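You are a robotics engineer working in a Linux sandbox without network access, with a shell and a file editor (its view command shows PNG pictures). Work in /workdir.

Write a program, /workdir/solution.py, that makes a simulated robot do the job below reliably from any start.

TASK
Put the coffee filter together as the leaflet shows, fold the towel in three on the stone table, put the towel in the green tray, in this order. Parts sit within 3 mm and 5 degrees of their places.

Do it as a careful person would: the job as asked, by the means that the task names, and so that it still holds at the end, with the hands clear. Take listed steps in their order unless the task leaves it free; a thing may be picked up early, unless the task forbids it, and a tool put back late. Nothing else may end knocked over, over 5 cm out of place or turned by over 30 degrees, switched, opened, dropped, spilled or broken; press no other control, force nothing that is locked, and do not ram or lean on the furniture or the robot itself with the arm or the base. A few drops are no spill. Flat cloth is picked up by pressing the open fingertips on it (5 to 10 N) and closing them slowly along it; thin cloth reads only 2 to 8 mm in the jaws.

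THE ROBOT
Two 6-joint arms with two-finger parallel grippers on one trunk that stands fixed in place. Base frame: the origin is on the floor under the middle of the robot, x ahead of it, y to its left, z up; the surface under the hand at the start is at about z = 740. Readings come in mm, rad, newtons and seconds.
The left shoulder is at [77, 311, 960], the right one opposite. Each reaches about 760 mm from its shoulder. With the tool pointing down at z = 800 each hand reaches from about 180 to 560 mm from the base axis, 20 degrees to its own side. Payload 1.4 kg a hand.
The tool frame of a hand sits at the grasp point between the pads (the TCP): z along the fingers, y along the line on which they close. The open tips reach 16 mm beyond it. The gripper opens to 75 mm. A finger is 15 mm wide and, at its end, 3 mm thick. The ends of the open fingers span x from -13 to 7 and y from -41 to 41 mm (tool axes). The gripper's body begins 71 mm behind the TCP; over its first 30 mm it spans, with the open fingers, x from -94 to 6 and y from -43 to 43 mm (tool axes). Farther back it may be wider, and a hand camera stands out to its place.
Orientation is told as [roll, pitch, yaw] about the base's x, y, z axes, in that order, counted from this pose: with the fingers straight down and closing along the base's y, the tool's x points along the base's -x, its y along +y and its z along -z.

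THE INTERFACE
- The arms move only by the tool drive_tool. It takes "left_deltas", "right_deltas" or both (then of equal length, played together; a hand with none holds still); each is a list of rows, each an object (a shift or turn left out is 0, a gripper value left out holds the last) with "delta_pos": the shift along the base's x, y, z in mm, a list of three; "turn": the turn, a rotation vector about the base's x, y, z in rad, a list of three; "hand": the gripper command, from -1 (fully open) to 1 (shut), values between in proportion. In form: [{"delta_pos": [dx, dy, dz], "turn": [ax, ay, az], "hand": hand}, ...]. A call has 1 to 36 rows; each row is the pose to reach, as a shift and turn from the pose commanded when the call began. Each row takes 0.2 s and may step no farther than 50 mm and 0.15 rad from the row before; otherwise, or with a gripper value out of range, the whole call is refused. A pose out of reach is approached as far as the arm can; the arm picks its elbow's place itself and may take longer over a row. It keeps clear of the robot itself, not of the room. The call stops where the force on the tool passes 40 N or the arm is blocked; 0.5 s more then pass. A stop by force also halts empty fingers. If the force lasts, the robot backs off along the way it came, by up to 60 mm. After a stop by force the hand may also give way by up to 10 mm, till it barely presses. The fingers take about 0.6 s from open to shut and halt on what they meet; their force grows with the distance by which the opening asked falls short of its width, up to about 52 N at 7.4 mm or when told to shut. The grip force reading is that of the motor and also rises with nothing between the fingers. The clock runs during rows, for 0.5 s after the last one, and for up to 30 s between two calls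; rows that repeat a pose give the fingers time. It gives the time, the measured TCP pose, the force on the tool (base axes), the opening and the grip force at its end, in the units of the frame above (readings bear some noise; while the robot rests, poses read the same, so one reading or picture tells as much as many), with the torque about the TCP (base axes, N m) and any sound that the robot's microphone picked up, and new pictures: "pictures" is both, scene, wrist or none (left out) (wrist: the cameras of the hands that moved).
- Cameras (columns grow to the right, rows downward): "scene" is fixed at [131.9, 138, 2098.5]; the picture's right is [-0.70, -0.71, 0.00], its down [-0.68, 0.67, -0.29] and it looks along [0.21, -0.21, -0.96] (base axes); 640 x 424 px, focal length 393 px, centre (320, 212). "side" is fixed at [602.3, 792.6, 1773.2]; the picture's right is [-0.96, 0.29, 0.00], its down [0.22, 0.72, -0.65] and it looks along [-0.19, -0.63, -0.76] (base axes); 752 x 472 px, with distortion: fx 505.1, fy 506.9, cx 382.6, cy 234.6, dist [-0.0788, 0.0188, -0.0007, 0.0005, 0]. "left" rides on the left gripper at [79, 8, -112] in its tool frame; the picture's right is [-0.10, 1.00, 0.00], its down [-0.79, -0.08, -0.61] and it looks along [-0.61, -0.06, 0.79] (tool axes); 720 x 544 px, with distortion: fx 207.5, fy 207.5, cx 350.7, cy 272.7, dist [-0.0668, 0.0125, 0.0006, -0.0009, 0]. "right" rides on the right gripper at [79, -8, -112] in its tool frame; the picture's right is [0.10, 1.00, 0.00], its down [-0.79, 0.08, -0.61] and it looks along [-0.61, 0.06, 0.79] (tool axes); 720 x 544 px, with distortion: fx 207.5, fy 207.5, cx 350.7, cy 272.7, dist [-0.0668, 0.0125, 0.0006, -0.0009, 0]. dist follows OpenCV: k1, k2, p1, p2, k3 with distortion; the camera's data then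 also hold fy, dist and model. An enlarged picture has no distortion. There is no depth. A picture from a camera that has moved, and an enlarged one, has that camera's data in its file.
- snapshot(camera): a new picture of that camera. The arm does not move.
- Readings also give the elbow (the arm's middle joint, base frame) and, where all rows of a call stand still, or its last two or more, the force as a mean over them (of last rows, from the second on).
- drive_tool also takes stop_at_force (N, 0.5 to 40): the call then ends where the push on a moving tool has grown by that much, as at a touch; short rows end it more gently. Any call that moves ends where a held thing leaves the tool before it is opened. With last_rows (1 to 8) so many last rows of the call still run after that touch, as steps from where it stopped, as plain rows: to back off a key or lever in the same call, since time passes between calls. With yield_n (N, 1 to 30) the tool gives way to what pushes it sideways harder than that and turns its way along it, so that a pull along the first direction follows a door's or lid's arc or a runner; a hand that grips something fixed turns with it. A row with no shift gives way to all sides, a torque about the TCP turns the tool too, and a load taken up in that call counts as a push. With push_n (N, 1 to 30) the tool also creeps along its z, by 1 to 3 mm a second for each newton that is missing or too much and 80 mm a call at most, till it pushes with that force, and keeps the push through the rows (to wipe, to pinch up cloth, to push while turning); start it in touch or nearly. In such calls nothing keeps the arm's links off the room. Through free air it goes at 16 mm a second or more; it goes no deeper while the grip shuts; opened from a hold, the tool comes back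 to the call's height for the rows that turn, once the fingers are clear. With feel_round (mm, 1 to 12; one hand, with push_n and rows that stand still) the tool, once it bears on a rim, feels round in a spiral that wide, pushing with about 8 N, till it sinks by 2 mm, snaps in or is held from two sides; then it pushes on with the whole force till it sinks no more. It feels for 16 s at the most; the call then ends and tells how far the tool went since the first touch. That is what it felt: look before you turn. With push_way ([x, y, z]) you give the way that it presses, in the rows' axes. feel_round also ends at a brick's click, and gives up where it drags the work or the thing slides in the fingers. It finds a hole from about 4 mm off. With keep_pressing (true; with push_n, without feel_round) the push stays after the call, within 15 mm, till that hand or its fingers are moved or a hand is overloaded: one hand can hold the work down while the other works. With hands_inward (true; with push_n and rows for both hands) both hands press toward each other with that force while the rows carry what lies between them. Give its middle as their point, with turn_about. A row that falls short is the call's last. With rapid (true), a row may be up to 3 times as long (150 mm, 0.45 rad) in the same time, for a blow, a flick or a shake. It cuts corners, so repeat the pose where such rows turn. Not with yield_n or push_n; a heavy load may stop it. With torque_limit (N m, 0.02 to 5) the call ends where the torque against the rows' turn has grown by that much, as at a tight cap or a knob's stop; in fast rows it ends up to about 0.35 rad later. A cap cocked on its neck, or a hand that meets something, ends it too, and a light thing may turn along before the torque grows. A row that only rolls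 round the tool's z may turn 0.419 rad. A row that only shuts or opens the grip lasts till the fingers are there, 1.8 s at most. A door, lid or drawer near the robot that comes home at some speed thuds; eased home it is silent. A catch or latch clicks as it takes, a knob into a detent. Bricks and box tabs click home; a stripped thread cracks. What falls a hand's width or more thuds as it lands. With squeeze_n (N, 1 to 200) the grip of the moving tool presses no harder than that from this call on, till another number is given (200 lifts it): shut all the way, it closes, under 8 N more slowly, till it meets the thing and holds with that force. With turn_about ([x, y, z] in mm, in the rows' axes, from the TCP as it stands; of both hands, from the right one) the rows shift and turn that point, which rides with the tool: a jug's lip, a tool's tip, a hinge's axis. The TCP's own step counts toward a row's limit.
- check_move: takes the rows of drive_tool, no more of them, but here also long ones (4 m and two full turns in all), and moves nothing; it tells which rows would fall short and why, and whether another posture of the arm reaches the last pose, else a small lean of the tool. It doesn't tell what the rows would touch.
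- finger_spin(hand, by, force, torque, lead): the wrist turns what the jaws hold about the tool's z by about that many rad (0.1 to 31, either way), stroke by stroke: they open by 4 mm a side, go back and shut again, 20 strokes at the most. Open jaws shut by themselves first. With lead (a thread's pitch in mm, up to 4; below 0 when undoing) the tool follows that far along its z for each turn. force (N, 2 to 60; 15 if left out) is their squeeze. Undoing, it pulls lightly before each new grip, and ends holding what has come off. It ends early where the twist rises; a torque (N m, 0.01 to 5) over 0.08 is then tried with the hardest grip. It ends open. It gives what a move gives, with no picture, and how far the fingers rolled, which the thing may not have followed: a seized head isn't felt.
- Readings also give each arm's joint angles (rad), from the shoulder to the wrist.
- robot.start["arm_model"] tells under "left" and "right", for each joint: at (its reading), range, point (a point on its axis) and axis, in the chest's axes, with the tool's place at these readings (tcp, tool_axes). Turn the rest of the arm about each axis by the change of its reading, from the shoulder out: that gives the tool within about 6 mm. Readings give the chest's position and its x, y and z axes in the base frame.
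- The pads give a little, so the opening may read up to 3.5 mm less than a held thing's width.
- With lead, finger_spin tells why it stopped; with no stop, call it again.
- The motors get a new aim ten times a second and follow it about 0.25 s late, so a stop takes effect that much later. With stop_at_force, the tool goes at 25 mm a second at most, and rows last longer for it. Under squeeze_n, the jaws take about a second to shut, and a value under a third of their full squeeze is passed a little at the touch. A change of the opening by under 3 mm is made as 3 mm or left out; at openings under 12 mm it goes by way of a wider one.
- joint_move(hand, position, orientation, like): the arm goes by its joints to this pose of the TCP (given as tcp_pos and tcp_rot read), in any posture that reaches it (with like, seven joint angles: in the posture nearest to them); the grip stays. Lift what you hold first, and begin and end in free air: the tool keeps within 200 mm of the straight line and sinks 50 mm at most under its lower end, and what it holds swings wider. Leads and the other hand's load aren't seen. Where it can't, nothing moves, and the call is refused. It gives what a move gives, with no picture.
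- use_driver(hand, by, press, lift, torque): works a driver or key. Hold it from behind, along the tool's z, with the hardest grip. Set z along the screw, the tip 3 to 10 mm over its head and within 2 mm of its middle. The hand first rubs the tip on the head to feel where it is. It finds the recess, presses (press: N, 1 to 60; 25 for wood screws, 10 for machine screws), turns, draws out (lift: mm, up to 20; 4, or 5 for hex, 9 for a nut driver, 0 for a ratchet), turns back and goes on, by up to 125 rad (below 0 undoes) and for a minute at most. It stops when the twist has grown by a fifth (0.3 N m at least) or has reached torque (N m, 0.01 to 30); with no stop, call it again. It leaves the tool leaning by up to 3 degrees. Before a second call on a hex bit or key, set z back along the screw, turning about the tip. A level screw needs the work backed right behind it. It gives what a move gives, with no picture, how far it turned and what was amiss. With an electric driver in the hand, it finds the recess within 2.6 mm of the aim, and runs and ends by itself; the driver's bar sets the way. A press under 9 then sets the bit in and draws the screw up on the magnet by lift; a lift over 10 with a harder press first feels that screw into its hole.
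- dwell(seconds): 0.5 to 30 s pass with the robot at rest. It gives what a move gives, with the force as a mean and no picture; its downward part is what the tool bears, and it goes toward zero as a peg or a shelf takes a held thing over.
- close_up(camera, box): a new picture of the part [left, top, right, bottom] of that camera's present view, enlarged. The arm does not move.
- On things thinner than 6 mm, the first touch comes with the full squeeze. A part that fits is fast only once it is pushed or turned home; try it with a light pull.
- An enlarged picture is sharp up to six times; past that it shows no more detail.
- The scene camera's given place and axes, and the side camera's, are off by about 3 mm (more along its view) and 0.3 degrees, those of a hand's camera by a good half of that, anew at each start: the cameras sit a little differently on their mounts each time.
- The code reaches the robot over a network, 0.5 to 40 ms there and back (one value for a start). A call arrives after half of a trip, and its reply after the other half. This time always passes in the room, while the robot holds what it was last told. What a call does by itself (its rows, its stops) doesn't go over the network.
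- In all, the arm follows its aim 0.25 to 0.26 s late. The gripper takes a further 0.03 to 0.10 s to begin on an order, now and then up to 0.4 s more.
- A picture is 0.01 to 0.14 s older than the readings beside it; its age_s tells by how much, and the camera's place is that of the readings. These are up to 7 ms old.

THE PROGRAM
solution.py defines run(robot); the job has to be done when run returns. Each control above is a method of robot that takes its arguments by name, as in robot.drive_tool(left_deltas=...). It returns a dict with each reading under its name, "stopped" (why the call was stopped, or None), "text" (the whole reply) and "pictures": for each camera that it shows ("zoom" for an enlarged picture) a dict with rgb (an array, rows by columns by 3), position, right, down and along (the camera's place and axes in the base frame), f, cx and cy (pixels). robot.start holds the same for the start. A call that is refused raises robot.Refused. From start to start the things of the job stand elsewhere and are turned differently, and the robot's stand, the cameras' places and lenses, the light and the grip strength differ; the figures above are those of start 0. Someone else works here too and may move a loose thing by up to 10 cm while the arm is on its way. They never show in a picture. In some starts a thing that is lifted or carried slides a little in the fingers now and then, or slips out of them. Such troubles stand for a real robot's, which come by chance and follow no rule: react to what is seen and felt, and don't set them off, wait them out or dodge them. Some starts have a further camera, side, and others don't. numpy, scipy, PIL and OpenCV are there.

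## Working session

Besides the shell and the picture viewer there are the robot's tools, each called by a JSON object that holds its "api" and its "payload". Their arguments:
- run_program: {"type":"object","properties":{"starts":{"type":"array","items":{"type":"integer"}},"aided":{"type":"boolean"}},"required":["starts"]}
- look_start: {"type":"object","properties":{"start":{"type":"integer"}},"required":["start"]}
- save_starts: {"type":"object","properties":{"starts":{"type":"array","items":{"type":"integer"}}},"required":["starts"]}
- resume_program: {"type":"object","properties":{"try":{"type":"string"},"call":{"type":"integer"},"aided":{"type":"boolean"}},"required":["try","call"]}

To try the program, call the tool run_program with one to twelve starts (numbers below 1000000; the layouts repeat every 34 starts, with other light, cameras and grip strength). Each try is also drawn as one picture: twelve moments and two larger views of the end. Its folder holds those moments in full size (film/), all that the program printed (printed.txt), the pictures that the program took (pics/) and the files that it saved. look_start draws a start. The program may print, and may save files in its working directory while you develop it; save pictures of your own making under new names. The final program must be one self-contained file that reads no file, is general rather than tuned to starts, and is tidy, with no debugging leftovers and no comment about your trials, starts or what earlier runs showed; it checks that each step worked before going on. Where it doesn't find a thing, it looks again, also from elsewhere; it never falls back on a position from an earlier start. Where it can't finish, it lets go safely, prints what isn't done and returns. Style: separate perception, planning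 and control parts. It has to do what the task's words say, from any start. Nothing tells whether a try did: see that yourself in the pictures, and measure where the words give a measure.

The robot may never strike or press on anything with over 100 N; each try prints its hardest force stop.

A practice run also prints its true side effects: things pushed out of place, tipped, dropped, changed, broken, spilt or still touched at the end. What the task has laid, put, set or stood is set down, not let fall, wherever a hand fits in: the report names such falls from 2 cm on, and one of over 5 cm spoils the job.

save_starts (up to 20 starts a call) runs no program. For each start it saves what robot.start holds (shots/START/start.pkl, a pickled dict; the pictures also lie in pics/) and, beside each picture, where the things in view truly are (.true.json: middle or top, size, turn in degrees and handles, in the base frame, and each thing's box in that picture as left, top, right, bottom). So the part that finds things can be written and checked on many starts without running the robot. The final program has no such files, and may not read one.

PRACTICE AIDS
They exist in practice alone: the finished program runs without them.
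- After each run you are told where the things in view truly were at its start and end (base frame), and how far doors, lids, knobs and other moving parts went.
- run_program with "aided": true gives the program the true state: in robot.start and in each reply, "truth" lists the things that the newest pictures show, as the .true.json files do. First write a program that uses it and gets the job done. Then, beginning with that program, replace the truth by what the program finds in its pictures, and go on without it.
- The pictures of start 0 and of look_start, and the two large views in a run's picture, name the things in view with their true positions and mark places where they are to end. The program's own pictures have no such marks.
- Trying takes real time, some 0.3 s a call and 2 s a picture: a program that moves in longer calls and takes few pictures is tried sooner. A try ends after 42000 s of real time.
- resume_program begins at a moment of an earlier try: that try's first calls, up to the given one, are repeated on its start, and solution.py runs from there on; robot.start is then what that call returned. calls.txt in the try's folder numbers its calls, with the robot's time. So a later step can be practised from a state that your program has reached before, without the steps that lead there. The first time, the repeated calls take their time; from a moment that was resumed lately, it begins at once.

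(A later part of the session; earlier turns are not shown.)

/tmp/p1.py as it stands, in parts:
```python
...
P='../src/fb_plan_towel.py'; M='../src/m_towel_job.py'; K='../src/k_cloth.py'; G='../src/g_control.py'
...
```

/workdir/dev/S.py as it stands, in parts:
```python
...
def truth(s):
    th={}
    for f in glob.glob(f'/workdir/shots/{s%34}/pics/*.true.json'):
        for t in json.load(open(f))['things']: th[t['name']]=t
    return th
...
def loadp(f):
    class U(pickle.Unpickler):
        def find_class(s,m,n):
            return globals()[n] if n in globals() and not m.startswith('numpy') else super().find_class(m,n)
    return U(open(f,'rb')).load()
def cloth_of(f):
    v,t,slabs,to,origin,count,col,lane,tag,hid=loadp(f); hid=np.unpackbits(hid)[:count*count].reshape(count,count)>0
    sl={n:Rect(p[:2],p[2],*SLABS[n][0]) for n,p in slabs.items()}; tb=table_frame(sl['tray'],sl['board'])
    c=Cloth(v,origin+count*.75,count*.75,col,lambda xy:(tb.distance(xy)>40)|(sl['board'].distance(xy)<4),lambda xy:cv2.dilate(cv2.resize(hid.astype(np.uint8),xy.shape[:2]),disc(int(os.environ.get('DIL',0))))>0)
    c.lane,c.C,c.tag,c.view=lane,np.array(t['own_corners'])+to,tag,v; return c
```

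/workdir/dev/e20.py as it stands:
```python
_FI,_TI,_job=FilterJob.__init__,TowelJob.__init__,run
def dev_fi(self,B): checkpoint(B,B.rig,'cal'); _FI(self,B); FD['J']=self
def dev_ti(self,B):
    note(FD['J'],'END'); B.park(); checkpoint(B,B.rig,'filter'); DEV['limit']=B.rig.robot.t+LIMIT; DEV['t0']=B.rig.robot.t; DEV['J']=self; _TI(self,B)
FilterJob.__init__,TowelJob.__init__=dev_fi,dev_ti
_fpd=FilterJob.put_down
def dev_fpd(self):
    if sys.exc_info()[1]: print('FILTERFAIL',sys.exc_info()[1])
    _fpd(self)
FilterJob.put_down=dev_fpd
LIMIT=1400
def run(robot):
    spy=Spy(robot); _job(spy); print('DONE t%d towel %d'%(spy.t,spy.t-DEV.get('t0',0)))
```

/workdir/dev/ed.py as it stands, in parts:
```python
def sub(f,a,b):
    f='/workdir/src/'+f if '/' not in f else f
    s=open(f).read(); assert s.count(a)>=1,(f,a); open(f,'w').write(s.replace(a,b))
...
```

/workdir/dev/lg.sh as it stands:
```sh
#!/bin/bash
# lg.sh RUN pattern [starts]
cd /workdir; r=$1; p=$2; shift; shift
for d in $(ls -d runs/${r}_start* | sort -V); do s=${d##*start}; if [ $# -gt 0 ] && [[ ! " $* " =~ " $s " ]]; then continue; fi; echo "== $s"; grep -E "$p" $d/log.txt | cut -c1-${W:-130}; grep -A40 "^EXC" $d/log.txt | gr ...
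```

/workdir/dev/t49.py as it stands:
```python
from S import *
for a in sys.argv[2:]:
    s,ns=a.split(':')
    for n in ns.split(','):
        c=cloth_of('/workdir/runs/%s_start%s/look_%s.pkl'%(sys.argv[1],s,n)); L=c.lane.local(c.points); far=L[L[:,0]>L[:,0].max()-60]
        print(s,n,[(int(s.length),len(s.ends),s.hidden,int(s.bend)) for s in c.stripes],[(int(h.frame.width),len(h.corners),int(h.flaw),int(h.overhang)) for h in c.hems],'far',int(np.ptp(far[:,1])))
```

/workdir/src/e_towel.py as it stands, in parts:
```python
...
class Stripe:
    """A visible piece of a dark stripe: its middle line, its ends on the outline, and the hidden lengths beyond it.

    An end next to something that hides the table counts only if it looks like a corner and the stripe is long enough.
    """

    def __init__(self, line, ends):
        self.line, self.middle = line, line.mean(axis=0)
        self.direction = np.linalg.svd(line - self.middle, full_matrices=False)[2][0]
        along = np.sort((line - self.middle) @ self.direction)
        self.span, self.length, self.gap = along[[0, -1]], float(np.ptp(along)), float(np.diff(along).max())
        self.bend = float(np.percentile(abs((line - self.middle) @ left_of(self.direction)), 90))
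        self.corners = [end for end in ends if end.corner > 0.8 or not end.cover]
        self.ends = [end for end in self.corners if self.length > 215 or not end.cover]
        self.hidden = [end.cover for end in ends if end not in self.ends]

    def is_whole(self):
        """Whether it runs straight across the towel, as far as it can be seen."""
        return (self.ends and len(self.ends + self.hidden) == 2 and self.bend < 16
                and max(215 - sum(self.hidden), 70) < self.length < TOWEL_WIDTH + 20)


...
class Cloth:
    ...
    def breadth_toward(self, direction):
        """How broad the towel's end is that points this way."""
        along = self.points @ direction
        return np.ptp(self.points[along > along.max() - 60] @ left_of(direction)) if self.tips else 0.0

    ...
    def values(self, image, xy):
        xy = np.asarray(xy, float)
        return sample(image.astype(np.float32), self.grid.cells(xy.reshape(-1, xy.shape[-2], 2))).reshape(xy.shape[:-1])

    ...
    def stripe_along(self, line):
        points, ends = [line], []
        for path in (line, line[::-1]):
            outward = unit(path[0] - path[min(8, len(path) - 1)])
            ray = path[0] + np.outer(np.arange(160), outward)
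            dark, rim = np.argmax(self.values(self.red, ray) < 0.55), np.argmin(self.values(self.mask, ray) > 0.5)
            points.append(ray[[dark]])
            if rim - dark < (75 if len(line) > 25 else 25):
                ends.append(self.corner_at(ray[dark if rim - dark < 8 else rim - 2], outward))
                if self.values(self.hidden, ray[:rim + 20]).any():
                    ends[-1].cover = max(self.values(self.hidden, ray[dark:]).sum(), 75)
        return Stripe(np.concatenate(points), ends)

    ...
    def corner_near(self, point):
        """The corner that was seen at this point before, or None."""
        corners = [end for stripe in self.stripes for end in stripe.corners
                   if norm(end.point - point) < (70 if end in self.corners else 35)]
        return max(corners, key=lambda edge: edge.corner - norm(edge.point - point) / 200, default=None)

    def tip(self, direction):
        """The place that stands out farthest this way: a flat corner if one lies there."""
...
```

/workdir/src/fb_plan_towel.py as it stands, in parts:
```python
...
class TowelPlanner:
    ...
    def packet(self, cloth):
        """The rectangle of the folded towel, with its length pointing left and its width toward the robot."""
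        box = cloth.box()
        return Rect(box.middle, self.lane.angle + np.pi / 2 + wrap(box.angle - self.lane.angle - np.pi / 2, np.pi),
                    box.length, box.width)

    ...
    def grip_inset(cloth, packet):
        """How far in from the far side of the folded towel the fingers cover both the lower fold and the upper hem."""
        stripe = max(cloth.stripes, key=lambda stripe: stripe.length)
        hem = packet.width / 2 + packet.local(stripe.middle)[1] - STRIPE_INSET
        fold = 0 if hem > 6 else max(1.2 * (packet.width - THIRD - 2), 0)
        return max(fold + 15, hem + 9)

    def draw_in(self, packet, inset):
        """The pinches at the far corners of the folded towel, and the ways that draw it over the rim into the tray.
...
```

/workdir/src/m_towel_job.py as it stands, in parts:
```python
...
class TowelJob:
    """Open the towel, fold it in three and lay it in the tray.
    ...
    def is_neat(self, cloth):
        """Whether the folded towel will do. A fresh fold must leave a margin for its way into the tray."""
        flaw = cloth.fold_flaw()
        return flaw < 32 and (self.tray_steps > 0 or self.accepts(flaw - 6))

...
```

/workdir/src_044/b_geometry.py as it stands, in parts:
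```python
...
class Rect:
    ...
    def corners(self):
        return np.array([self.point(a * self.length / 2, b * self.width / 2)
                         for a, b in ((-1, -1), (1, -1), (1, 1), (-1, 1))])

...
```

```bash
cd /workdir/dev; cat > /tmp/p.py <<'EOF'
from ed import *
sub('e_towel.py','''        self.ends = [end for end in self.corners if self.length > 215 or not end.cover]
        self.hidden = [end.cover for end in ends if end not in self.ends]
''','''        self.ends = [end for end in self.corners if self.length > 215 or end.cover == min(e.cover for e in ends)]
        self.hidden = [max(end.cover, 75) for end in ends if end not in self.ends]
''')
sub('e_towel.py','ends[-1].cover = max(self.values(self.hidden, ray[dark:]).sum(), 75)','ends[-1].cover = self.values(self.hidden, ray[dark:]).sum()')
sub('e_towel.py','''    An end next to something that hides the table counts only if it looks like a corner and the stripe is long enough.
''','''    An end next to something that hides the table counts only if it looks like a corner, and of a short stripe
    only the freer one does.
''')
EOF
PYTHONPATH=.:$PYTHONPATH python3 /tmp/p.py; DIL=15 python3 t49.py 044 97:405,544 104:346; cat off.py; ls ../shots/14/pics ../shots/32/pics; python3 mont.py 2 900 ../shots/14/pics/000_scene.png ../shots/32/pics/000_scene.png; python3 - <<'EOF'
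from S import *
for s in (14,32):
    for n,t in truth(s).items(): print(s,n,{k:v for k,v in t.items() if k not in('name','box')})
EOF
```

```text
97 405 [(180, 0, [np.float32(144.0), np.float32(81.4375)], 0), (147, 1, [np.float32(143.09375)], 1), (34, 0, [np.float32(131.59375), 75], 0)] [(280, 1, 0, -2)] far 279
97 544 [(166, 1, [np.float32(132.40625)], 0), (168, 0, [np.float32(144.0), np.float32(88.53125)], 0)] [(280, 1, 0, -2)] far 275
104 346 [(153, 0, [np.float32(109.05859), np.float32(102.08203)], 0), (52, 1, [np.float32(98.65625)], 0), (36, 0, [75, np.float32(127.84375)], 0)] [] far 265
from S import *
class R0:
    def __init__(s,st): s.start=st
def setup(s):
    T=truth(s); st=start(s); rig=Rig(R0(st)); B=Bench(rig)
    sc=View(st['pictures']['scene'])
    def slab(n,tn):
        if tn in T: return np.r_[T[tn]['centre'][:2],np.radians(T[tn]['yaw']+90)]
        return find_slab(sc,n)
    B.slabs={'tray':slab('tray','green tray'),'board':slab('board','coffee filter board')}
    B.table=table_frame(B.slab("tray"),B.slab("board"))
    for h in SIDES: rig.arms[h].aim=B.rest_pose(h)
    posts=[(*T[n]['centre'][:2],32.,895. if 'cup' in n else 825.) for n in T if 'filter' in n and 'board' not in n]
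    B.posts=posts
    return T,rig,B,sc
../shots/14/pics:
000_left.json
000_left.png
000_left.true.json
000_right.json
000_right.png
000_right.true.json
000_scene.json
000_scene.png
000_scene.true.json
000_side.json
000_side.png
000_side.true.json

../shots/32/pics:
000_left.json
000_left.png
000_left.true.json
000_right.json
000_right.png
000_right.true.json
000_scene.json
000_scene.png
000_scene.true.json
000_side.json
000_side.png
000_side.true.json
14 plain filter cup {'centre': [322.0, -41.0, 777.0], 'size': [56.0, 56.0, 58.0], 'yaw': 1.0, 'tilt': 0, 'foot_top_z': [748.0, 806.0]}
14 pierced filter chamber {'centre': [556.0, -161.0, 782.0], 'size': [56.0, 55.0, 68.0], 'yaw': -131.0, 'tilt': 0, 'foot_top_z': [748.0, 816.0]}
14 filter plunger {'centre': [375.0, 34.0, 773.0], 'size': [46.0, 46.0, 50.0], 'yaw': 134.0, 'tilt': 0, 'foot_top_z': [748.0, 798.0]}
14 filter lid {'centre': [451.0, -129.0, 761.0], 'size': [56.0, 56.0, 26.0], 'yaw': 45.0, 'tilt': 0, 'foot_top_z': [748.0, 774.0]}
14 towel {'centre': [319.0, -360.0, 762.0], 'corners': [[357.0, -266.0, 751.0], [235.0, -445.0, 743.0], [254.0, -459.0, 747.0], [438.0, -299.0, 741.0]], 'top_z': 800.0, 'own_corners': [[338.0, -398.0, 741.0], [236.0, -412.0, 741.0], [274.0, -429.0, 776.0], [438.0, -299.0, 741.0]], 'lies_open': 0.21}
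14 stone table {'top': [350.0, -421.0, 740.0], 'size': [1190.0, 780.0], 'yaw': -135.0}
14 towel tray {'top': [35.0, -461.0, 744.0], 'size': [174.0, 334.0], 'yaw': -134.0}
14 green tray {'centre': [35.0, -461.0, 751.0], 'size': [180.0, 340.0, 22.0], 'yaw': -134.0, 'tilt': 0, 'foot_top_z': [740.0, 762.0]}
14 coffee filter board {'centre': [426.0, -105.0, 744.0], 'size': [130.0, 300.0, 8.0], 'yaw': -135.0, 'tilt': 0, 'foot_top_z': [740.0, 748.0]}
32 plain filter cup {'centre': [718.0, -186.0, 775.0], 'size': [56.0, 56.0, 58.0], 'yaw': 18.0, 'tilt': 15, 'foot_top_z': [738.0, 813.0]}
32 pierced filter chamber {'centre': [506.0, -131.0, 782.0], 'size': [56.0, 55.0, 68.0], 'yaw': 25.0, 'tilt': 0, 'foot_top_z': [748.0, 816.0]}
32 filter plunger {'centre': [444.0, -28.0, 770.0], 'size': [46.0, 46.0, 50.0], 'yaw': 42.0, 'tilt': 15, 'foot_top_z': [740.0, 800.0]}
32 filter lid {'centre': [596.0, -161.0, 761.0], 'size': [56.0, 56.0, 26.0], 'yaw': 41.0, 'tilt': 0, 'foot_top_z': [748.0, 774.0]}
32 towel {'centre': [334.0, -346.0, 768.0], 'corners': [[279.0, -297.0, 741.0], [300.0, -464.0, 750.0], [349.0, -438.0, 757.0], [375.0, -250.0, 741.0]], 'top_z': 818.0, 'own_corners': [[361.0, -383.0, 741.0], [281.0, -419.0, 741.0], [308.0, -426.0, 763.0], [321.0, -259.0, 791.0]], 'lies_open': 0.17}
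32 stone table {'top': [456.0, -456.0, 740.0], 'size': [1190.0, 780.0], 'yaw': -135.0}
32 towel tray {'top': [141.0, -505.0, 744.0], 'size': [174.0, 334.0], 'yaw': -123.0}
32 green tray {'centre': [141.0, -505.0, 751.0], 'size': [180.0, 340.0, 22.0], 'yaw': -123.0, 'tilt': 0, 'foot_top_z': [740.0, 762.0]}
```

View /workdir/dev/m.png

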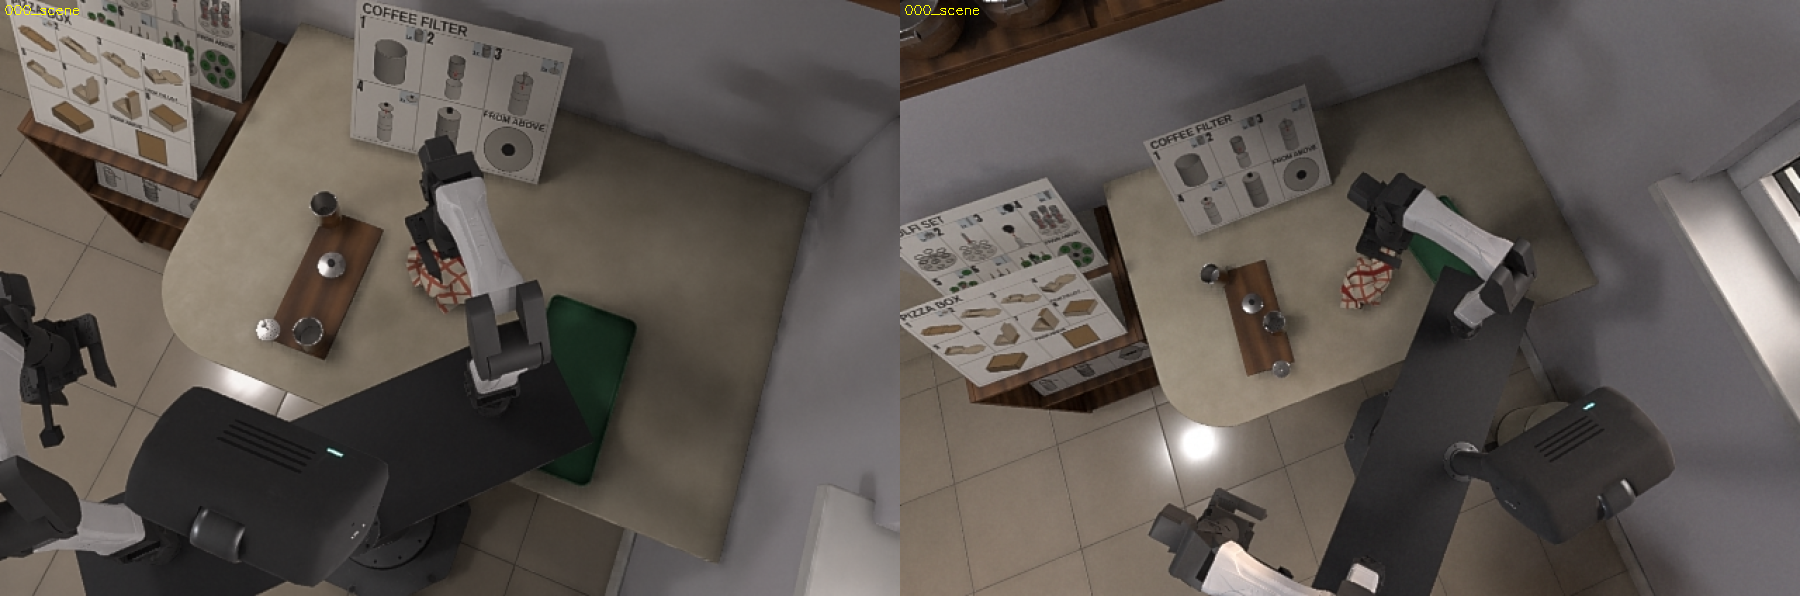

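```bash
cd /workdir/dev; ./mk.sh harness.py cl0.py cl1.py fl.py tw.py e20.py; python3 undefined.py; python3 - <<'EOF'
from S import *
c=cloth_of('/workdir/runs/044_start108/look_551.pkl'); J=TowelJob.__new__(TowelJob); J.tray_steps=0; J.refusals=0
print(J.is_neat(c), c.breadth_toward(c.lane.along), c.corner_near(c.corners[0].point).point, c.tip(c.lane.along).corner)
T=loadp('/workdir/runs/041_start87/trouble_471.pkl'); T.rig.is_clear=lambda p:True; c=cloth_of('/workdir/runs/044_start108/look_551.pkl'); P=T.planner; pk=P.packet(c); print(P.draw_in(pk,P.grip_inset(c,pk))[1])
EOF
```

```text
name draw_cloth 2799
attrs {'co_name': 2886, 'ModuleType': 2687, 'f_code': 2886, 'mid': 2722, 'snapshot': 2763, 'dwell': 1594, 'drive_tool': 1650, 'format_exc': 2912, 'check_move': 1720, 'extract_tb': 2845}
True 289.3503469398946 [436.01 132.16] 0.9081614165454713
{'left': [array([436.02,  78.52, 780.  ,  -0.12,  -0.21]), array([446.63, -35.5 , 794.  ,  -0.12,  -0.17]), array([ 471.9 , -306.96,  788.  ,   -0.12,   -0.06]), array([ 484.54, -442.7 ,  756.  ,   -0.12,   -0.  ])], 'right': [array([ 401.39, -131.88,  780.  ,   -0.12,    0.21]), array([ 371.69, -204.5 ,  794.  ,   -0.12,    0.17]), array([ 300.97, -377.38,  788.  ,   -0.12,    0.06]), array([ 265.61, -463.82,  756.  ,   -0.12,    0.  ])]}
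```

{"api": "run_program", "payload": {"starts": [109,110,111,112,113,114,115,117,118,119,120,121], "aided": true}}

```text
start 109: the program ran to its end; ended at 718 s after 573 calls; force stops 0; side effects: none; picture: runs/045_start109/film.png
truly, at the start (base frame, mm): plain filter cup middle [532.0, 343.0, 777.0], turned 176.0 degrees; pierced filter chamber middle [377.0, 298.0, 779.0], turned 85.0 degrees; filter plunger middle [290.0, 422.0, 773.0], turned -11.0 degrees; filter lid middle [479.0, 430.0, 761.0], turned 159.0 degrees; towel middle [408.0, 105.0, 769.0], its own corners [[452.0, 114.0, 741.0], [429.0, 12.0, 741.0], [441.0, 10.0, 760.0], [335.0, 156.0, 749.0]], 16% lying open; stone table top [595.0, 50.0, 740.0], turned -90.0 degrees; towel tray top [413.0, -200.0, 744.0], turned -87.0 degrees; coffee filter board middle [406.0, 384.0, 744.0], turned -83.0 degrees; green tray middle [413.0, -200.0, 751.0], turned -87.0 degrees
truly, at the end (base frame, mm): plain filter cup middle [420.0, 382.0, 777.0], turned -172.0 degrees; pierced filter chamber middle [266.0, 250.0, 768.0], turned -19.0 degrees; filter plunger middle [290.0, 422.0, 773.0], turned -11.0 degrees; filter lid middle [479.0, 430.0, 761.0], turned 159.0 degrees; towel middle [408.0, 105.0, 768.0], its own corners [[452.0, 114.0, 741.0], [429.0, 12.0, 741.0], [442.0, 13.0, 763.0], [336.0, 154.0, 749.0]], 16% lying open; stone table top [595.0, 50.0, 740.0], turned -90.0 degrees; towel tray top [413.0, -200.0, 744.0], turned -87.0 degrees; coffee filter board middle [406.0, 384.0, 744.0], turned -83.0 degrees; green tray middle [413.0, -200.0, 751.0], turned -87.0 degrees

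start 110: the program ran to its end; ended at 816 s after 647 calls; force stops 0; side effects: none; picture: runs/045_start110/film.png
truly, at the start (base frame, mm): plain filter cup middle [592.0, 292.0, 775.0], turned -130.0 degrees; pierced filter chamber middle [322.0, 299.0, 782.0], turned -100.0 degrees; filter plunger middle [340.0, 187.0, 773.0], turned -34.0 degrees; filter lid middle [496.0, 195.0, 760.0], turned -77.0 degrees; towel middle [377.0, -43.0, 763.0], its own corners [[439.0, -45.0, 741.0], [417.0, -132.0, 741.0], [411.0, -130.0, 741.0], [278.0, -28.0, 741.0]], 20% lying open; stone table top [595.0, -50.0, 740.0], turned -90.0 degrees; towel tray top [418.0, -310.0, 744.0], turned -82.0 degrees; coffee filter board middle [436.0, 256.0, 744.0], turned -80.0 degrees; green tray middle [418.0, -310.0, 751.0], turned -82.0 degrees
truly, at the end (base frame, mm): plain filter cup middle [466.0, 263.0, 777.0], turned -168.0 degrees; pierced filter chamber middle [466.0, 264.0, 833.0], turned -105.0 degrees; filter plunger middle [465.0, 263.0, 831.0], turned -17.0 degrees; filter lid middle [467.0, 264.0, 873.0], turned -68.0 degrees; towel middle [425.0, -311.0, 748.0], its own corners [[541.0, -211.0, 745.0], [270.0, -302.0, 745.0], [299.0, -405.0, 758.0], [563.0, -354.0, 767.0]], 36% lying open; stone table top [595.0, -50.0, 740.0], turned -90.0 degrees; towel tray top [421.0, -307.0, 744.0], turned -82.0 degrees; green tray middle [421.0, -307.0, 751.0], turned -82.0 degrees; coffee filter board middle [436.0, 256.0, 744.0], turned -80.0 degrees

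start 111: the program ran to its end; ended at 633 s after 554 calls; force stops 0; side effects: none; picture: runs/045_start111/film.png
truly, at the start (base frame, mm): plain filter cup middle [554.0, 297.0, 777.0], turned -171.0 degrees; pierced filter chamber middle [398.0, 247.0, 782.0], turned 94.0 degrees; filter plunger middle [271.0, 202.0, 770.0], turned 70.0 degrees; filter lid middle [291.0, 314.0, 759.0], turned -177.0 degrees; towel middle [346.0, -33.0, 758.0], its own corners [[423.0, -17.0, 741.0], [453.0, -107.0, 741.0], [405.0, -119.0, 772.0], [238.0, -23.0, 750.0]], 25% lying open; stone table top [595.0, -50.0, 740.0], turned -90.0 degrees; towel tray top [453.0, -388.0, 744.0], turned -81.0 degrees; coffee filter board middle [433.0, 249.0, 744.0], turned -86.0 degrees; green tray middle [453.0, -388.0, 751.0], turned -81.0 degrees
truly, at the end (base frame, mm): plain filter cup middle [474.0, 274.0, 777.0], turned -178.0 degrees; pierced filter chamber middle [399.0, 250.0, 776.0], turned 105.0 degrees; filter plunger middle [271.0, 202.0, 770.0], turned 70.0 degrees; filter lid middle [291.0, 314.0, 759.0], turned -177.0 degrees; towel middle [346.0, -33.0, 758.0], its own corners [[423.0, -17.0, 741.0], [453.0, -107.0, 741.0], [405.0, -119.0, 772.0], [238.0, -23.0, 750.0]], 25% lying open; stone table top [595.0, -50.0, 740.0], turned -90.0 degrees; towel tray top [453.0, -388.0, 744.0], turned -81.0 degrees; coffee filter board middle [433.0, 249.0, 744.0], turned -86.0 degrees; green tray middle [453.0, -388.0, 751.0], turned -81.0 degrees

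start 112: the program ran to its end; ended at 538 s after 428 calls; force stops 0; side effects: none; picture: runs/045_start112/film.png
truly, at the start (base frame, mm): plain filter cup middle [511.0, 220.0, 777.0], turned -24.0 degrees; pierced filter chamber middle [294.0, 216.0, 782.0], turned -155.0 degrees; filter plunger middle [509.0, 129.0, 771.0], turned 77.0 degrees; filter lid middle [414.0, 207.0, 761.0], turned 88.0 degrees; towel middle [448.0, -122.0, 766.0], its own corners [[490.0, -137.0, 741.0], [479.0, -233.0, 741.0], [466.0, -190.0, 757.0], [443.0, 1.0, 741.0]], 18% lying open; stone table top [545.0, -100.0, 740.0], turned -90.0 degrees; towel tray top [386.0, -439.0, 744.0], turned -103.0 degrees; coffee filter board middle [379.0, 208.0, 744.0], turned -92.0 degrees; green tray middle [386.0, -439.0, 751.0], turned -103.0 degrees
truly, at the end (base frame, mm): plain filter cup middle [487.0, 235.0, 777.0], turned -21.0 degrees; pierced filter chamber middle [486.0, 234.0, 833.0], turned -108.0 degrees; filter plunger middle [486.0, 233.0, 831.0], turned 90.0 degrees; filter lid middle [487.0, 234.0, 873.0], turned 59.0 degrees; towel middle [386.0, -445.0, 747.0], its own corners [[536.0, -430.0, 745.0], [269.0, -347.0, 751.0], [235.0, -468.0, 760.0], [503.0, -541.0, 747.0]], 34% lying open; stone table top [545.0, -100.0, 740.0], turned -90.0 degrees; towel tray top [391.0, -438.0, 744.0], turned -103.0 degrees; coffee filter board middle [379.0, 208.0, 744.0], turned -92.0 degrees; green tray middle [391.0, -438.0, 751.0], turned -103.0 degrees

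start 113: the program ran to its end; ended at 803 s after 612 calls; force stops 0; side effects: none; picture: runs/045_start113/film.png
truly, at the start (base frame, mm): plain filter cup middle [534.0, 152.0, 777.0], turned 88.0 degrees; pierced filter chamber middle [382.0, 264.0, 782.0], turned 58.0 degrees; filter plunger middle [221.0, 244.0, 770.0], turned -57.0 degrees; filter lid middle [521.0, 234.0, 761.0], turned 69.0 degrees; towel middle [434.0, -112.0, 762.0], its own corners [[481.0, -128.0, 741.0], [442.0, -219.0, 741.0], [453.0, -206.0, 752.0], [454.0, 2.0, 741.0]], 21% lying open; stone table top [545.0, -100.0, 740.0], turned -90.0 degrees; towel tray top [370.0, -419.0, 744.0], turned -86.0 degrees; green tray middle [370.0, -419.0, 751.0], turned -86.0 degrees; coffee filter board middle [385.0, 204.0, 744.0], turned -89.0 degrees
truly, at the end (base frame, mm): plain filter cup middle [447.0, 194.0, 777.0], turned 95.0 degrees; pierced filter chamber middle [448.0, 194.0, 833.0], turned 55.0 degrees; filter plunger middle [449.0, 195.0, 831.0], turned 34.0 degrees; filter lid middle [448.0, 194.0, 873.0], turned 60.0 degrees; towel middle [378.0, -415.0, 749.0], its own corners [[515.0, -480.0, 754.0], [242.0, -488.0, 755.0], [244.0, -335.0, 753.0], [519.0, -356.0, 758.0]], 38% lying open; stone table top [545.0, -100.0, 740.0], turned -90.0 degrees; towel tray top [364.0, -414.0, 744.0], turned -87.0 degrees; green tray middle [364.0, -414.0, 751.0], turned -87.0 degrees; coffee filter board middle [385.0, 204.0, 744.0], turned -89.0 degrees

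start 114: the program ran to its end; ended at 1001 s after 798 calls; force stops 0; side effects: none; picture: runs/045_start114/film.png
truly, at the start (base frame, mm): plain filter cup middle [502.0, 265.0, 777.0], turned 50.0 degrees; pierced filter chamber middle [341.0, 327.0, 782.0], turned 78.0 degrees; filter plunger middle [239.0, 368.0, 773.0], turned 149.0 degrees; filter lid middle [492.0, 373.0, 758.0], turned -17.0 degrees; towel middle [447.0, -10.0, 764.0], its own corners [[492.0, -22.0, 741.0], [464.0, -126.0, 741.0], [477.0, -89.0, 764.0], [478.0, 102.0, 741.0]], 21% lying open; stone table top [545.0, 0.0, 740.0], turned -90.0 degrees; towel tray top [337.0, -246.0, 744.0], turned -89.0 degrees; coffee filter board middle [375.0, 320.0, 744.0], turned -102.0 degrees; green tray middle [337.0, -246.0, 751.0], turned -89.0 degrees
truly, at the end (base frame, mm): plain filter cup middle [493.0, 291.0, 777.0], turned 30.0 degrees; pierced filter chamber middle [492.0, 292.0, 833.0], turned 72.0 degrees; filter plunger middle [491.0, 291.0, 831.0], turned 84.0 degrees; filter lid middle [492.0, 291.0, 873.0], turned -29.0 degrees; towel middle [415.0, 112.0, 746.0], its own corners [[327.0, 241.0, 741.0], [370.0, -39.0, 741.0], [466.0, -20.0, 752.0], [468.0, 208.0, 753.0]], 35% lying open; stone table top [545.0, 0.0, 740.0], turned -90.0 degrees; towel tray top [337.0, -246.0, 744.0], turned -89.0 degrees; coffee filter board middle [375.0, 320.0, 744.0], turned -102.0 degrees; green tray middle [337.0, -246.0, 751.0], turned -89.0 degrees

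start 115: the program ran to its end; ended at 1724 s after 1178 calls; force stops 1, the hardest at 40 N; side effects: none; picture: runs/045_start115/film.png
truly, at the start (base frame, mm): plain filter cup middle [590.0, 328.0, 775.0], turned 15.0 degrees; pierced filter chamber middle [496.0, 327.0, 782.0], turned 87.0 degrees; filter plunger middle [286.0, 407.0, 773.0], turned 166.0 degrees; filter lid middle [318.0, 296.0, 759.0], turned 180.0 degrees; towel middle [381.0, 87.0, 769.0], its own corners [[437.0, 78.0, 741.0], [448.0, -15.0, 741.0], [449.0, 23.0, 771.0], [369.0, 187.0, 741.0]], 17% lying open; stone table top [595.0, 50.0, 740.0], turned -90.0 degrees; towel tray top [450.0, -303.0, 744.0], turned -104.0 degrees; coffee filter board middle [425.0, 374.0, 744.0], turned -89.0 degrees; green tray middle [450.0, -303.0, 751.0], turned -104.0 degrees
truly, at the end (base frame, mm): plain filter cup middle [456.0, 391.0, 777.0], turned 0.0 degrees; pierced filter chamber middle [455.0, 390.0, 833.0], turned 122.0 degrees; filter plunger middle [454.0, 390.0, 831.0], turned 145.0 degrees; filter lid middle [455.0, 390.0, 873.0], turned -143.0 degrees; towel middle [475.0, -307.0, 748.0], its own corners [[598.0, -402.0, 760.0], [337.0, -339.0, 760.0], [350.0, -219.0, 750.0], [604.0, -291.0, 750.0]], 35% lying open; stone table top [595.0, 50.0, 740.0], turned -90.0 degrees; towel tray top [463.0, -304.0, 744.0], turned -103.0 degrees; coffee filter board middle [425.0, 374.0, 744.0], turned -89.0 degrees; green tray middle [463.0, -304.0, 751.0], turned -103.0 degrees

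start 117: the program ran to its end; ended at 1307 s after 895 calls; force stops 0; side effects: none; picture: runs/045_start117/film.png
truly, at the start (base frame, mm): plain filter cup middle [548.0, 228.0, 777.0], turned -107.0 degrees; pierced filter chamber middle [373.0, 297.0, 782.0], turned -158.0 degrees; filter plunger middle [290.0, 302.0, 773.0], turned -64.0 degrees; filter lid middle [472.0, 285.0, 761.0], turned 83.0 degrees; towel middle [516.0, -39.0, 763.0], its own corners [[563.0, -44.0, 741.0], [525.0, -153.0, 741.0], [543.0, -118.0, 765.0], [554.0, 100.0, 741.0]], 21% lying open; stone table top [595.0, -50.0, 740.0], turned -90.0 degrees; towel tray top [410.0, -299.0, 744.0], turned -96.0 degrees; coffee filter board middle [438.0, 289.0, 744.0], turned -97.0 degrees; green tray middle [410.0, -299.0, 751.0], turned -96.0 degrees
truly, at the end (base frame, mm): plain filter cup middle [539.0, 311.0, 777.0], turned -99.0 degrees; pierced filter chamber middle [538.0, 312.0, 833.0], turned -154.0 degrees; filter plunger middle [537.0, 310.0, 831.0], turned -20.0 degrees; filter lid middle [537.0, 312.0, 873.0], turned 62.0 degrees; towel middle [414.0, -304.0, 750.0], its own corners [[557.0, -241.0, 748.0], [273.0, -246.0, 745.0], [269.0, -360.0, 761.0], [529.0, -370.0, 745.0]], 34% lying open; stone table top [595.0, -50.0, 740.0], turned -90.0 degrees; towel tray top [416.0, -298.0, 744.0], turned -95.0 degrees; green tray middle [416.0, -298.0, 751.0], turned -95.0 degrees; coffee filter board middle [438.0, 289.0, 744.0], turned -97.0 degrees

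start 118: the program ran to its end; ended at 515 s after 414 calls; force stops 0; side effects: none; picture: runs/045_start118/film.png
truly, at the start (base frame, mm): plain filter cup middle [589.0, 187.0, 776.0], turned 110.0 degrees; pierced filter chamber middle [587.0, 276.0, 780.0], turned -50.0 degrees; filter plunger middle [294.0, 280.0, 770.0], turned -36.0 degrees; filter lid middle [326.0, 133.0, 760.0], turned 92.0 degrees; towel middle [423.0, -103.0, 759.0], its own corners [[476.0, -99.0, 741.0], [448.0, -193.0, 741.0], [430.0, -208.0, 749.0], [319.0, -25.0, 741.0]], 24% lying open; stone table top [595.0, -100.0, 740.0], turned -90.0 degrees; towel tray top [406.0, -390.0, 744.0], turned -98.0 degrees; coffee filter board middle [428.0, 210.0, 744.0], turned -87.0 degrees; green tray middle [406.0, -390.0, 751.0], turned -98.0 degrees
truly, at the end (base frame, mm): plain filter cup middle [463.0, 219.0, 777.0], turned 90.0 degrees; pierced filter chamber middle [464.0, 219.0, 833.0], turned -57.0 degrees; filter plunger middle [462.0, 220.0, 831.0], turned 5.0 degrees; filter lid middle [464.0, 219.0, 873.0], turned 113.0 degrees; towel middle [415.0, -375.0, 748.0], its own corners [[564.0, -342.0, 747.0], [290.0, -287.0, 745.0], [275.0, -446.0, 747.0], [540.0, -459.0, 768.0]], 38% lying open; stone table top [595.0, -100.0, 740.0], turned -90.0 degrees; towel tray top [406.0, -384.0, 744.0], turned -96.0 degrees; green tray middle [406.0, -384.0, 751.0], turned -96.0 degrees; coffee filter board middle [428.0, 210.0, 744.0], turned -87.0 degrees

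start 119: the program ran to its end; ended at 1049 s after 765 calls; force stops 0; side effects: none; picture: runs/045_start119/film.png
truly, at the start (base frame, mm): plain filter cup middle [533.0, 164.0, 776.0], turned -52.0 degrees; pierced filter chamber middle [339.0, 163.0, 782.0], turned 92.0 degrees; filter plunger middle [216.0, 98.0, 771.0], turned 155.0 degrees; filter lid middle [409.0, 165.0, 761.0], turned 92.0 degrees; towel middle [385.0, -124.0, 770.0], its own corners [[435.0, -132.0, 741.0], [400.0, -218.0, 741.0], [434.0, -193.0, 776.0], [354.0, -11.0, 741.0]], 16% lying open; stone table top [545.0, -150.0, 740.0], turned -90.0 degrees; towel tray top [376.0, -465.0, 744.0], turned -90.0 degrees; coffee filter board middle [374.0, 164.0, 744.0], turned -88.0 degrees; green tray middle [376.0, -465.0, 751.0], turned -90.0 degrees
truly, at the end (base frame, mm): plain filter cup middle [474.0, 198.0, 777.0], turned -34.0 degrees; pierced filter chamber middle [474.0, 198.0, 833.0], turned 102.0 degrees; filter plunger middle [472.0, 197.0, 831.0], turned 156.0 degrees; filter lid middle [474.0, 198.0, 873.0], turned 54.0 degrees; towel middle [359.0, -473.0, 748.0], its own corners [[493.0, -385.0, 745.0], [224.0, -406.0, 745.0], [229.0, -546.0, 760.0], [500.0, -533.0, 745.0]], 39% lying open; stone table top [545.0, -150.0, 740.0], turned -90.0 degrees; towel tray top [386.0, -463.0, 744.0], turned -90.0 degrees; green tray middle [386.0, -463.0, 751.0], turned -90.0 degrees; coffee filter board middle [374.0, 164.0, 744.0], turned -88.0 degrees

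start 120: the program ran to its end; ended at 500 s after 420 calls; force stops 0; side effects: none; picture: runs/045_start120/film.png
truly, at the start (base frame, mm): plain filter cup middle [522.0, 301.0, 777.0], turned 0.0 degrees; pierced filter chamber middle [450.0, 219.0, 778.0], turned 78.0 degrees; filter plunger middle [273.0, 354.0, 773.0], turned -101.0 degrees; filter lid middle [354.0, 268.0, 761.0], turned 75.0 degrees; towel middle [335.0, 18.0, 764.0], its own corners [[394.0, 20.0, 741.0], [385.0, -72.0, 741.0], [361.0, -94.0, 742.0], [269.0, 21.0, 757.0]], 18% lying open; stone table top [545.0, 0.0, 740.0], turned -90.0 degrees; towel tray top [370.0, -239.0, 744.0], turned -105.0 degrees; coffee filter board middle [385.0, 307.0, 744.0], turned -94.0 degrees; green tray middle [370.0, -239.0, 751.0], turned -105.0 degrees
truly, at the end (base frame, mm): plain filter cup middle [488.0, 295.0, 777.0], turned -1.0 degrees; pierced filter chamber middle [487.0, 295.0, 833.0], turned 100.0 degrees; filter plunger middle [486.0, 295.0, 831.0], turned -167.0 degrees; filter lid middle [488.0, 295.0, 873.0], turned 80.0 degrees; towel middle [349.0, -248.0, 748.0], its own corners [[208.0, -247.0, 776.0], [463.0, -333.0, 754.0], [508.0, -235.0, 745.0], [237.0, -145.0, 745.0]], 36% lying open; stone table top [545.0, 0.0, 740.0], turned -90.0 degrees; towel tray top [374.0, -240.0, 744.0], turned -106.0 degrees; coffee filter board middle [385.0, 307.0, 744.0], turned -94.0 degrees; green tray middle [374.0, -240.0, 751.0], turned -106.0 degrees

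start 121: the program ran to its end; ended at 673 s after 574 calls; force stops 0; side effects: none; picture: runs/045_start121/film.png
truly, at the start (base frame, mm): plain filter cup middle [247.0, 187.0, 774.0], turned -2.0 degrees; pierced filter chamber middle [344.0, 297.0, 782.0], turned 2.0 degrees; filter plunger middle [257.0, 329.0, 773.0], turned 26.0 degrees; filter lid middle [422.0, 345.0, 758.0], turned 4.0 degrees; towel middle [381.0, -62.0, 764.0], its own corners [[422.0, -56.0, 741.0], [394.0, -155.0, 741.0], [406.0, -154.0, 761.0], [314.0, -8.0, 773.0]], 18% lying open; stone table top [545.0, -50.0, 740.0], turned -90.0 degrees; towel tray top [380.0, -394.0, 744.0], turned -85.0 degrees; coffee filter board middle [349.0, 267.0, 744.0], turned -90.0 degrees; green tray middle [380.0, -394.0, 751.0], turned -85.0 degrees
truly, at the end (base frame, mm): plain filter cup middle [208.0, 103.0, 769.0], turned 2.0 degrees; pierced filter chamber middle [265.0, 134.0, 768.0], turned -3.0 degrees; filter plunger middle [257.0, 329.0, 773.0], turned 26.0 degrees; filter lid middle [422.0, 345.0, 758.0], turned 4.0 degrees; towel middle [381.0, -62.0, 764.0], its own corners [[422.0, -56.0, 741.0], [394.0, -155.0, 741.0], [406.0, -154.0, 761.0], [314.0, -8.0, 773.0]], 18% lying open; stone table top [545.0, -50.0, 740.0], turned -90.0 degrees; towel tray top [380.0, -394.0, 744.0], turned -85.0 degrees; coffee filter board middle [349.0, 267.0, 744.0], turned -90.0 degrees; green tray middle [380.0, -394.0, 751.0], turned -85.0 degrees
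```

```bash
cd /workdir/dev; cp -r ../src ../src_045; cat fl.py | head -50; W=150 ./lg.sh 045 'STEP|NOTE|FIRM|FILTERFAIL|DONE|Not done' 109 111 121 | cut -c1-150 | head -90
```

```text
TN={'cup':'plain filter cup','chamber':'pierced filter chamber','plunger':'filter plunger','lid':'filter lid'}
_track=Sight.track; FD={'ims':{},'J':None}
def track(self,guess,*a,**kw):
    p=_track(self,guess,*a,**kw); J=FD['J']; spy=J.rig.robot; n=spy.n; view=self.view
    if n not in FD['ims']: FD['ims']={n:np.clip(view.rgb*1.4,0,255).astype(np.uint8),'k':0}; FD['rec']=[]
    im=FD['ims'][n]; k=FD['ims']['k']; FD['ims']['k']+=1
    for q,col in ((guess,(255,255,0)),(p,(0,255,0) if p.seen>.3 else (255,0,0))):
        R=turn_onto(UP,q.axis)
        for u in view.project(q.centre+at(heading(np.arange(0,6.28,.2))*q.kind.radius,0)@R.T): cv2.circle(im,(int(u[0]),int(u[1])),2,col,-1)
    cv2.putText(im,'%d #%d %s %.2f t%.1f'%(start_no(),n,p.kind.name,p.seen,np.degrees(p.tilt)),(5,58+28*k),0,.9,(255,255,255),2); cv2.imwrite('p_%03d.jpg'%n,im[...,::-1])
    t=spy.truth.get(TN[p.kind.name]); e=p.point(p.kind.height/2)-t['centre']-toff(J.bench) if t else None
    if p.seen>.25 or a[0]<10: print('TRACK #%d'%n,p.kind.name,'seen %.2f'%p.seen,'moved',p.centre-guess.centre,'tilt %.1f/%s'%(np.degrees(p.tilt),t and t['tilt']),'err',e)
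    FD['rec'].append((guess,a,p))
    if FD.get('save'): pickle.dump((view,J.bench.table_colours[J.side],FD['rec'],dict(spy.truth),toff(J.bench),J.arm.pose),open('p_%03d.pkl'%n,'wb'))
    return p
Sight.track=track
def note(J,tag,x=0,side=False):
    T=J.rig.robot.truth
    if not T: return
    c=np.array(T[TN['cup']]['centre']); 
    if side: side_view(J.rig.robot,c+[0,0,60],70); cv2.imwrite('s_%03d.png'%J.rig.robot.n,J.rig.robot.last['pictures']['zoom']['rgb'][...,::-1])
    else: J.rig.robot.snapshot(camera=J.side)
    c=np.array(T[TN['cup']]['centre'])
    print('NOTE #%d'%J.rig.robot.n,tag,np.round(x,1),{n[:3]:((np.array(T[TN[n]]['centre'])-c).astype(int).tolist(),T[TN[n]]['tilt']) for n in TN if n!='cup' and TN[n] in T and norm((np.array(T[TN[n]]['centre'])-c)[:2])<30},'cup',c,T[TN['cup']]['tilt'])
def logged(cls,name):
    f=getattr(cls,name)
    def g(s,*a,**k):
        r=f(s,*a,**k); print('STEP',name,[getattr(getattr(x,'kind',x),'name','') for x in a[:1]],r if isinstance(r,(bool,np.bool_)) else '','built',s.built,[k.name for k in s.loose]); return r
    setattr(cls,name,g)
for _n in ('survey','add','relocate','leave','in_place'): logged(FilterJob,_n)
_knob=Sight.shows_knob
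def shows_knob(self,p):
    r=_knob(self,p); n=FD['J'].rig.robot.n; pickle.dump((self.view,FD['J'].bench.table_colours[FD['J'].side],p),open('k_%03d.pkl'%n,'wb')); print('STEP knob',r); return r
Sight.shows_knob=shows_knob
_kc=Sight.knob_contrast
def knob_contrast(self,p):
    r=_kc(self,p); print('STEP lidknob %.2f'%r); return r
Sight.knob_contrast=knob_contrast
_firm=is_firm
def is_firm(h):
    print('FIRM',h.kind.name,'%.1f'%((PAD-h.point(h.kind.grip_level))@h.axis),'seen %.2f'%h.seen); return _firm(h)
for _n in ('slip_on','lower_into'):
    def _w(f,n=_n):
        def g(J,*a):
            h,u=f(J,*a)
            note(J,n,-99 if h is None or u is None else (J.placed(h).point(0)-u.point(h.kind.seat-u.kind.seat))); return h,u
        return g
    setattr(FilterJob,_n,_w(getattr(FilterJob,_n)))
== 109
STEP survey []  built 0 ['cup', 'chamber', 'plunger', 'lid']
FIRM cup -0.5 seen 0.87
STEP relocate ['cup'] True built 0 ['cup', 'chamber', 'plunger', 'lid']
FIRM chamber 0.3 seen 0.83
STEP add ['chamber'] False built 1 ['plunger', 'lid']
FILTERFAIL a part of the filter is not to be found upright
FILTERFAIL a part of the filter is not to be found upright
FILTERFAIL a part of the filter is not to be found upright
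Not done: put the coffee filter together; fold the towel and put it in the tray. Reason: a part of the filter is not to be found upright.
DONE t717 towel 717
== 111
STEP survey []  built 0 ['cup', 'chamber', 'plunger', 'lid']
FIRM cup -0.6 seen 0.81
STEP relocate ['cup'] True built 0 ['cup', 'chamber', 'plunger', 'lid']
FIRM chamber -1.5 seen 0.92
STEP add ['chamber'] False built 1 ['plunger', 'lid']
FILTERFAIL a part of the filter is not to be found upright
FILTERFAIL a part of the filter is not to be found upright
FILTERFAIL a part of the filter is not to be found upright
Not done: put the coffee filter together; fold the towel and put it in the tray. Reason: a part of the filter is not to be found upright.
DONE t633 towel 633
== 121
STEP survey []  built 0 ['cup', 'chamber', 'plunger', 'lid']
STEP relocate ['cup'] False built 0 ['cup', 'chamber', 'plunger', 'lid']
STEP survey []  built 0 ['cup', 'chamber', 'plunger', 'lid']
FIRM chamber -0.8 seen 0.98
STEP add ['chamber'] False built 1 ['plunger', 'lid', 'chamber']
STEP survey []  built 0 ['cup', 'chamber', 'plunger', 'lid']
FIRM chamber 0.1 seen 0.97
STEP add ['chamber'] False built 1 ['plunger', 'lid']
FILTERFAIL a part of the filter is not to be found upright
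FILTERFAIL a part of the filter is not to be found upright
FILTERFAIL a part of the filter is not to be found upright
Not done: put the coffee filter together; fold the towel and put it in the tray. Reason: a part of the filter is not to be found upright.
DONE t672 towel 672
```

```bash
cd /workdir/runs; for d in $(ls -d 045_start* 044_start* | sort -V); do echo "$d $(grep -oE '^#[0-9]+ t=[0-9]+/[0-9]+' $d/log.txt | tail -1) $(stat -c %y $d/log.txt | cut -c9-16)"; done; cd ../dev; for s in 109 111 121; do echo == $s; grep -n -m1 "FIRM chamber" ../runs/045_start$s/log.txt; done
```

```text
044_start96 #494 t=618/1164 02 07:42
044_start97 #792 t=1092/2286 02 08:00
044_start98 #763 t=1050/2282 02 08:00
044_start99 #742 t=1052/2236 02 07:59
044_start101 #470 t=622/1124 02 07:41
044_start102 #449 t=575/982 02 07:38
044_start103 #719 t=1018/1896 02 07:54
044_start104 #780 t=1080/2352 02 08:01
044_start105 #447 t=564/1075 02 07:40
044_start106 #472 t=597/1114 02 07:41
044_start107 #499 t=636/1187 02 07:42
044_start108 #590 t=783/1569 02 07:48
045_start109 #573 t=718/686 02 10:45
045_start110 #647 t=816/2037 02 11:07
045_start111 #554 t=633/612 02 10:43
045_start112 #428 t=538/1439 02 10:57
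045_start113 #612 t=803/2093 02 11:08
045_start114 #795 t=1000/2672 02 11:17
045_start115 #1178 t=1724/3964 02 11:39
045_start117 #895 t=1307/3498 02 11:31
045_start118 #414 t=515/1159 02 10:52
045_start119 #765 t=1049/2747 02 11:19
045_start120 #420 t=500/1087 02 10:51
045_start121 #574 t=673/913 02 10:48
== 109
81:FIRM chamber 0.3 seen 0.83
== 111
67:FIRM chamber -1.5 seen 0.92
== 121
67:FIRM chamber -0.8 seen 0.98
```

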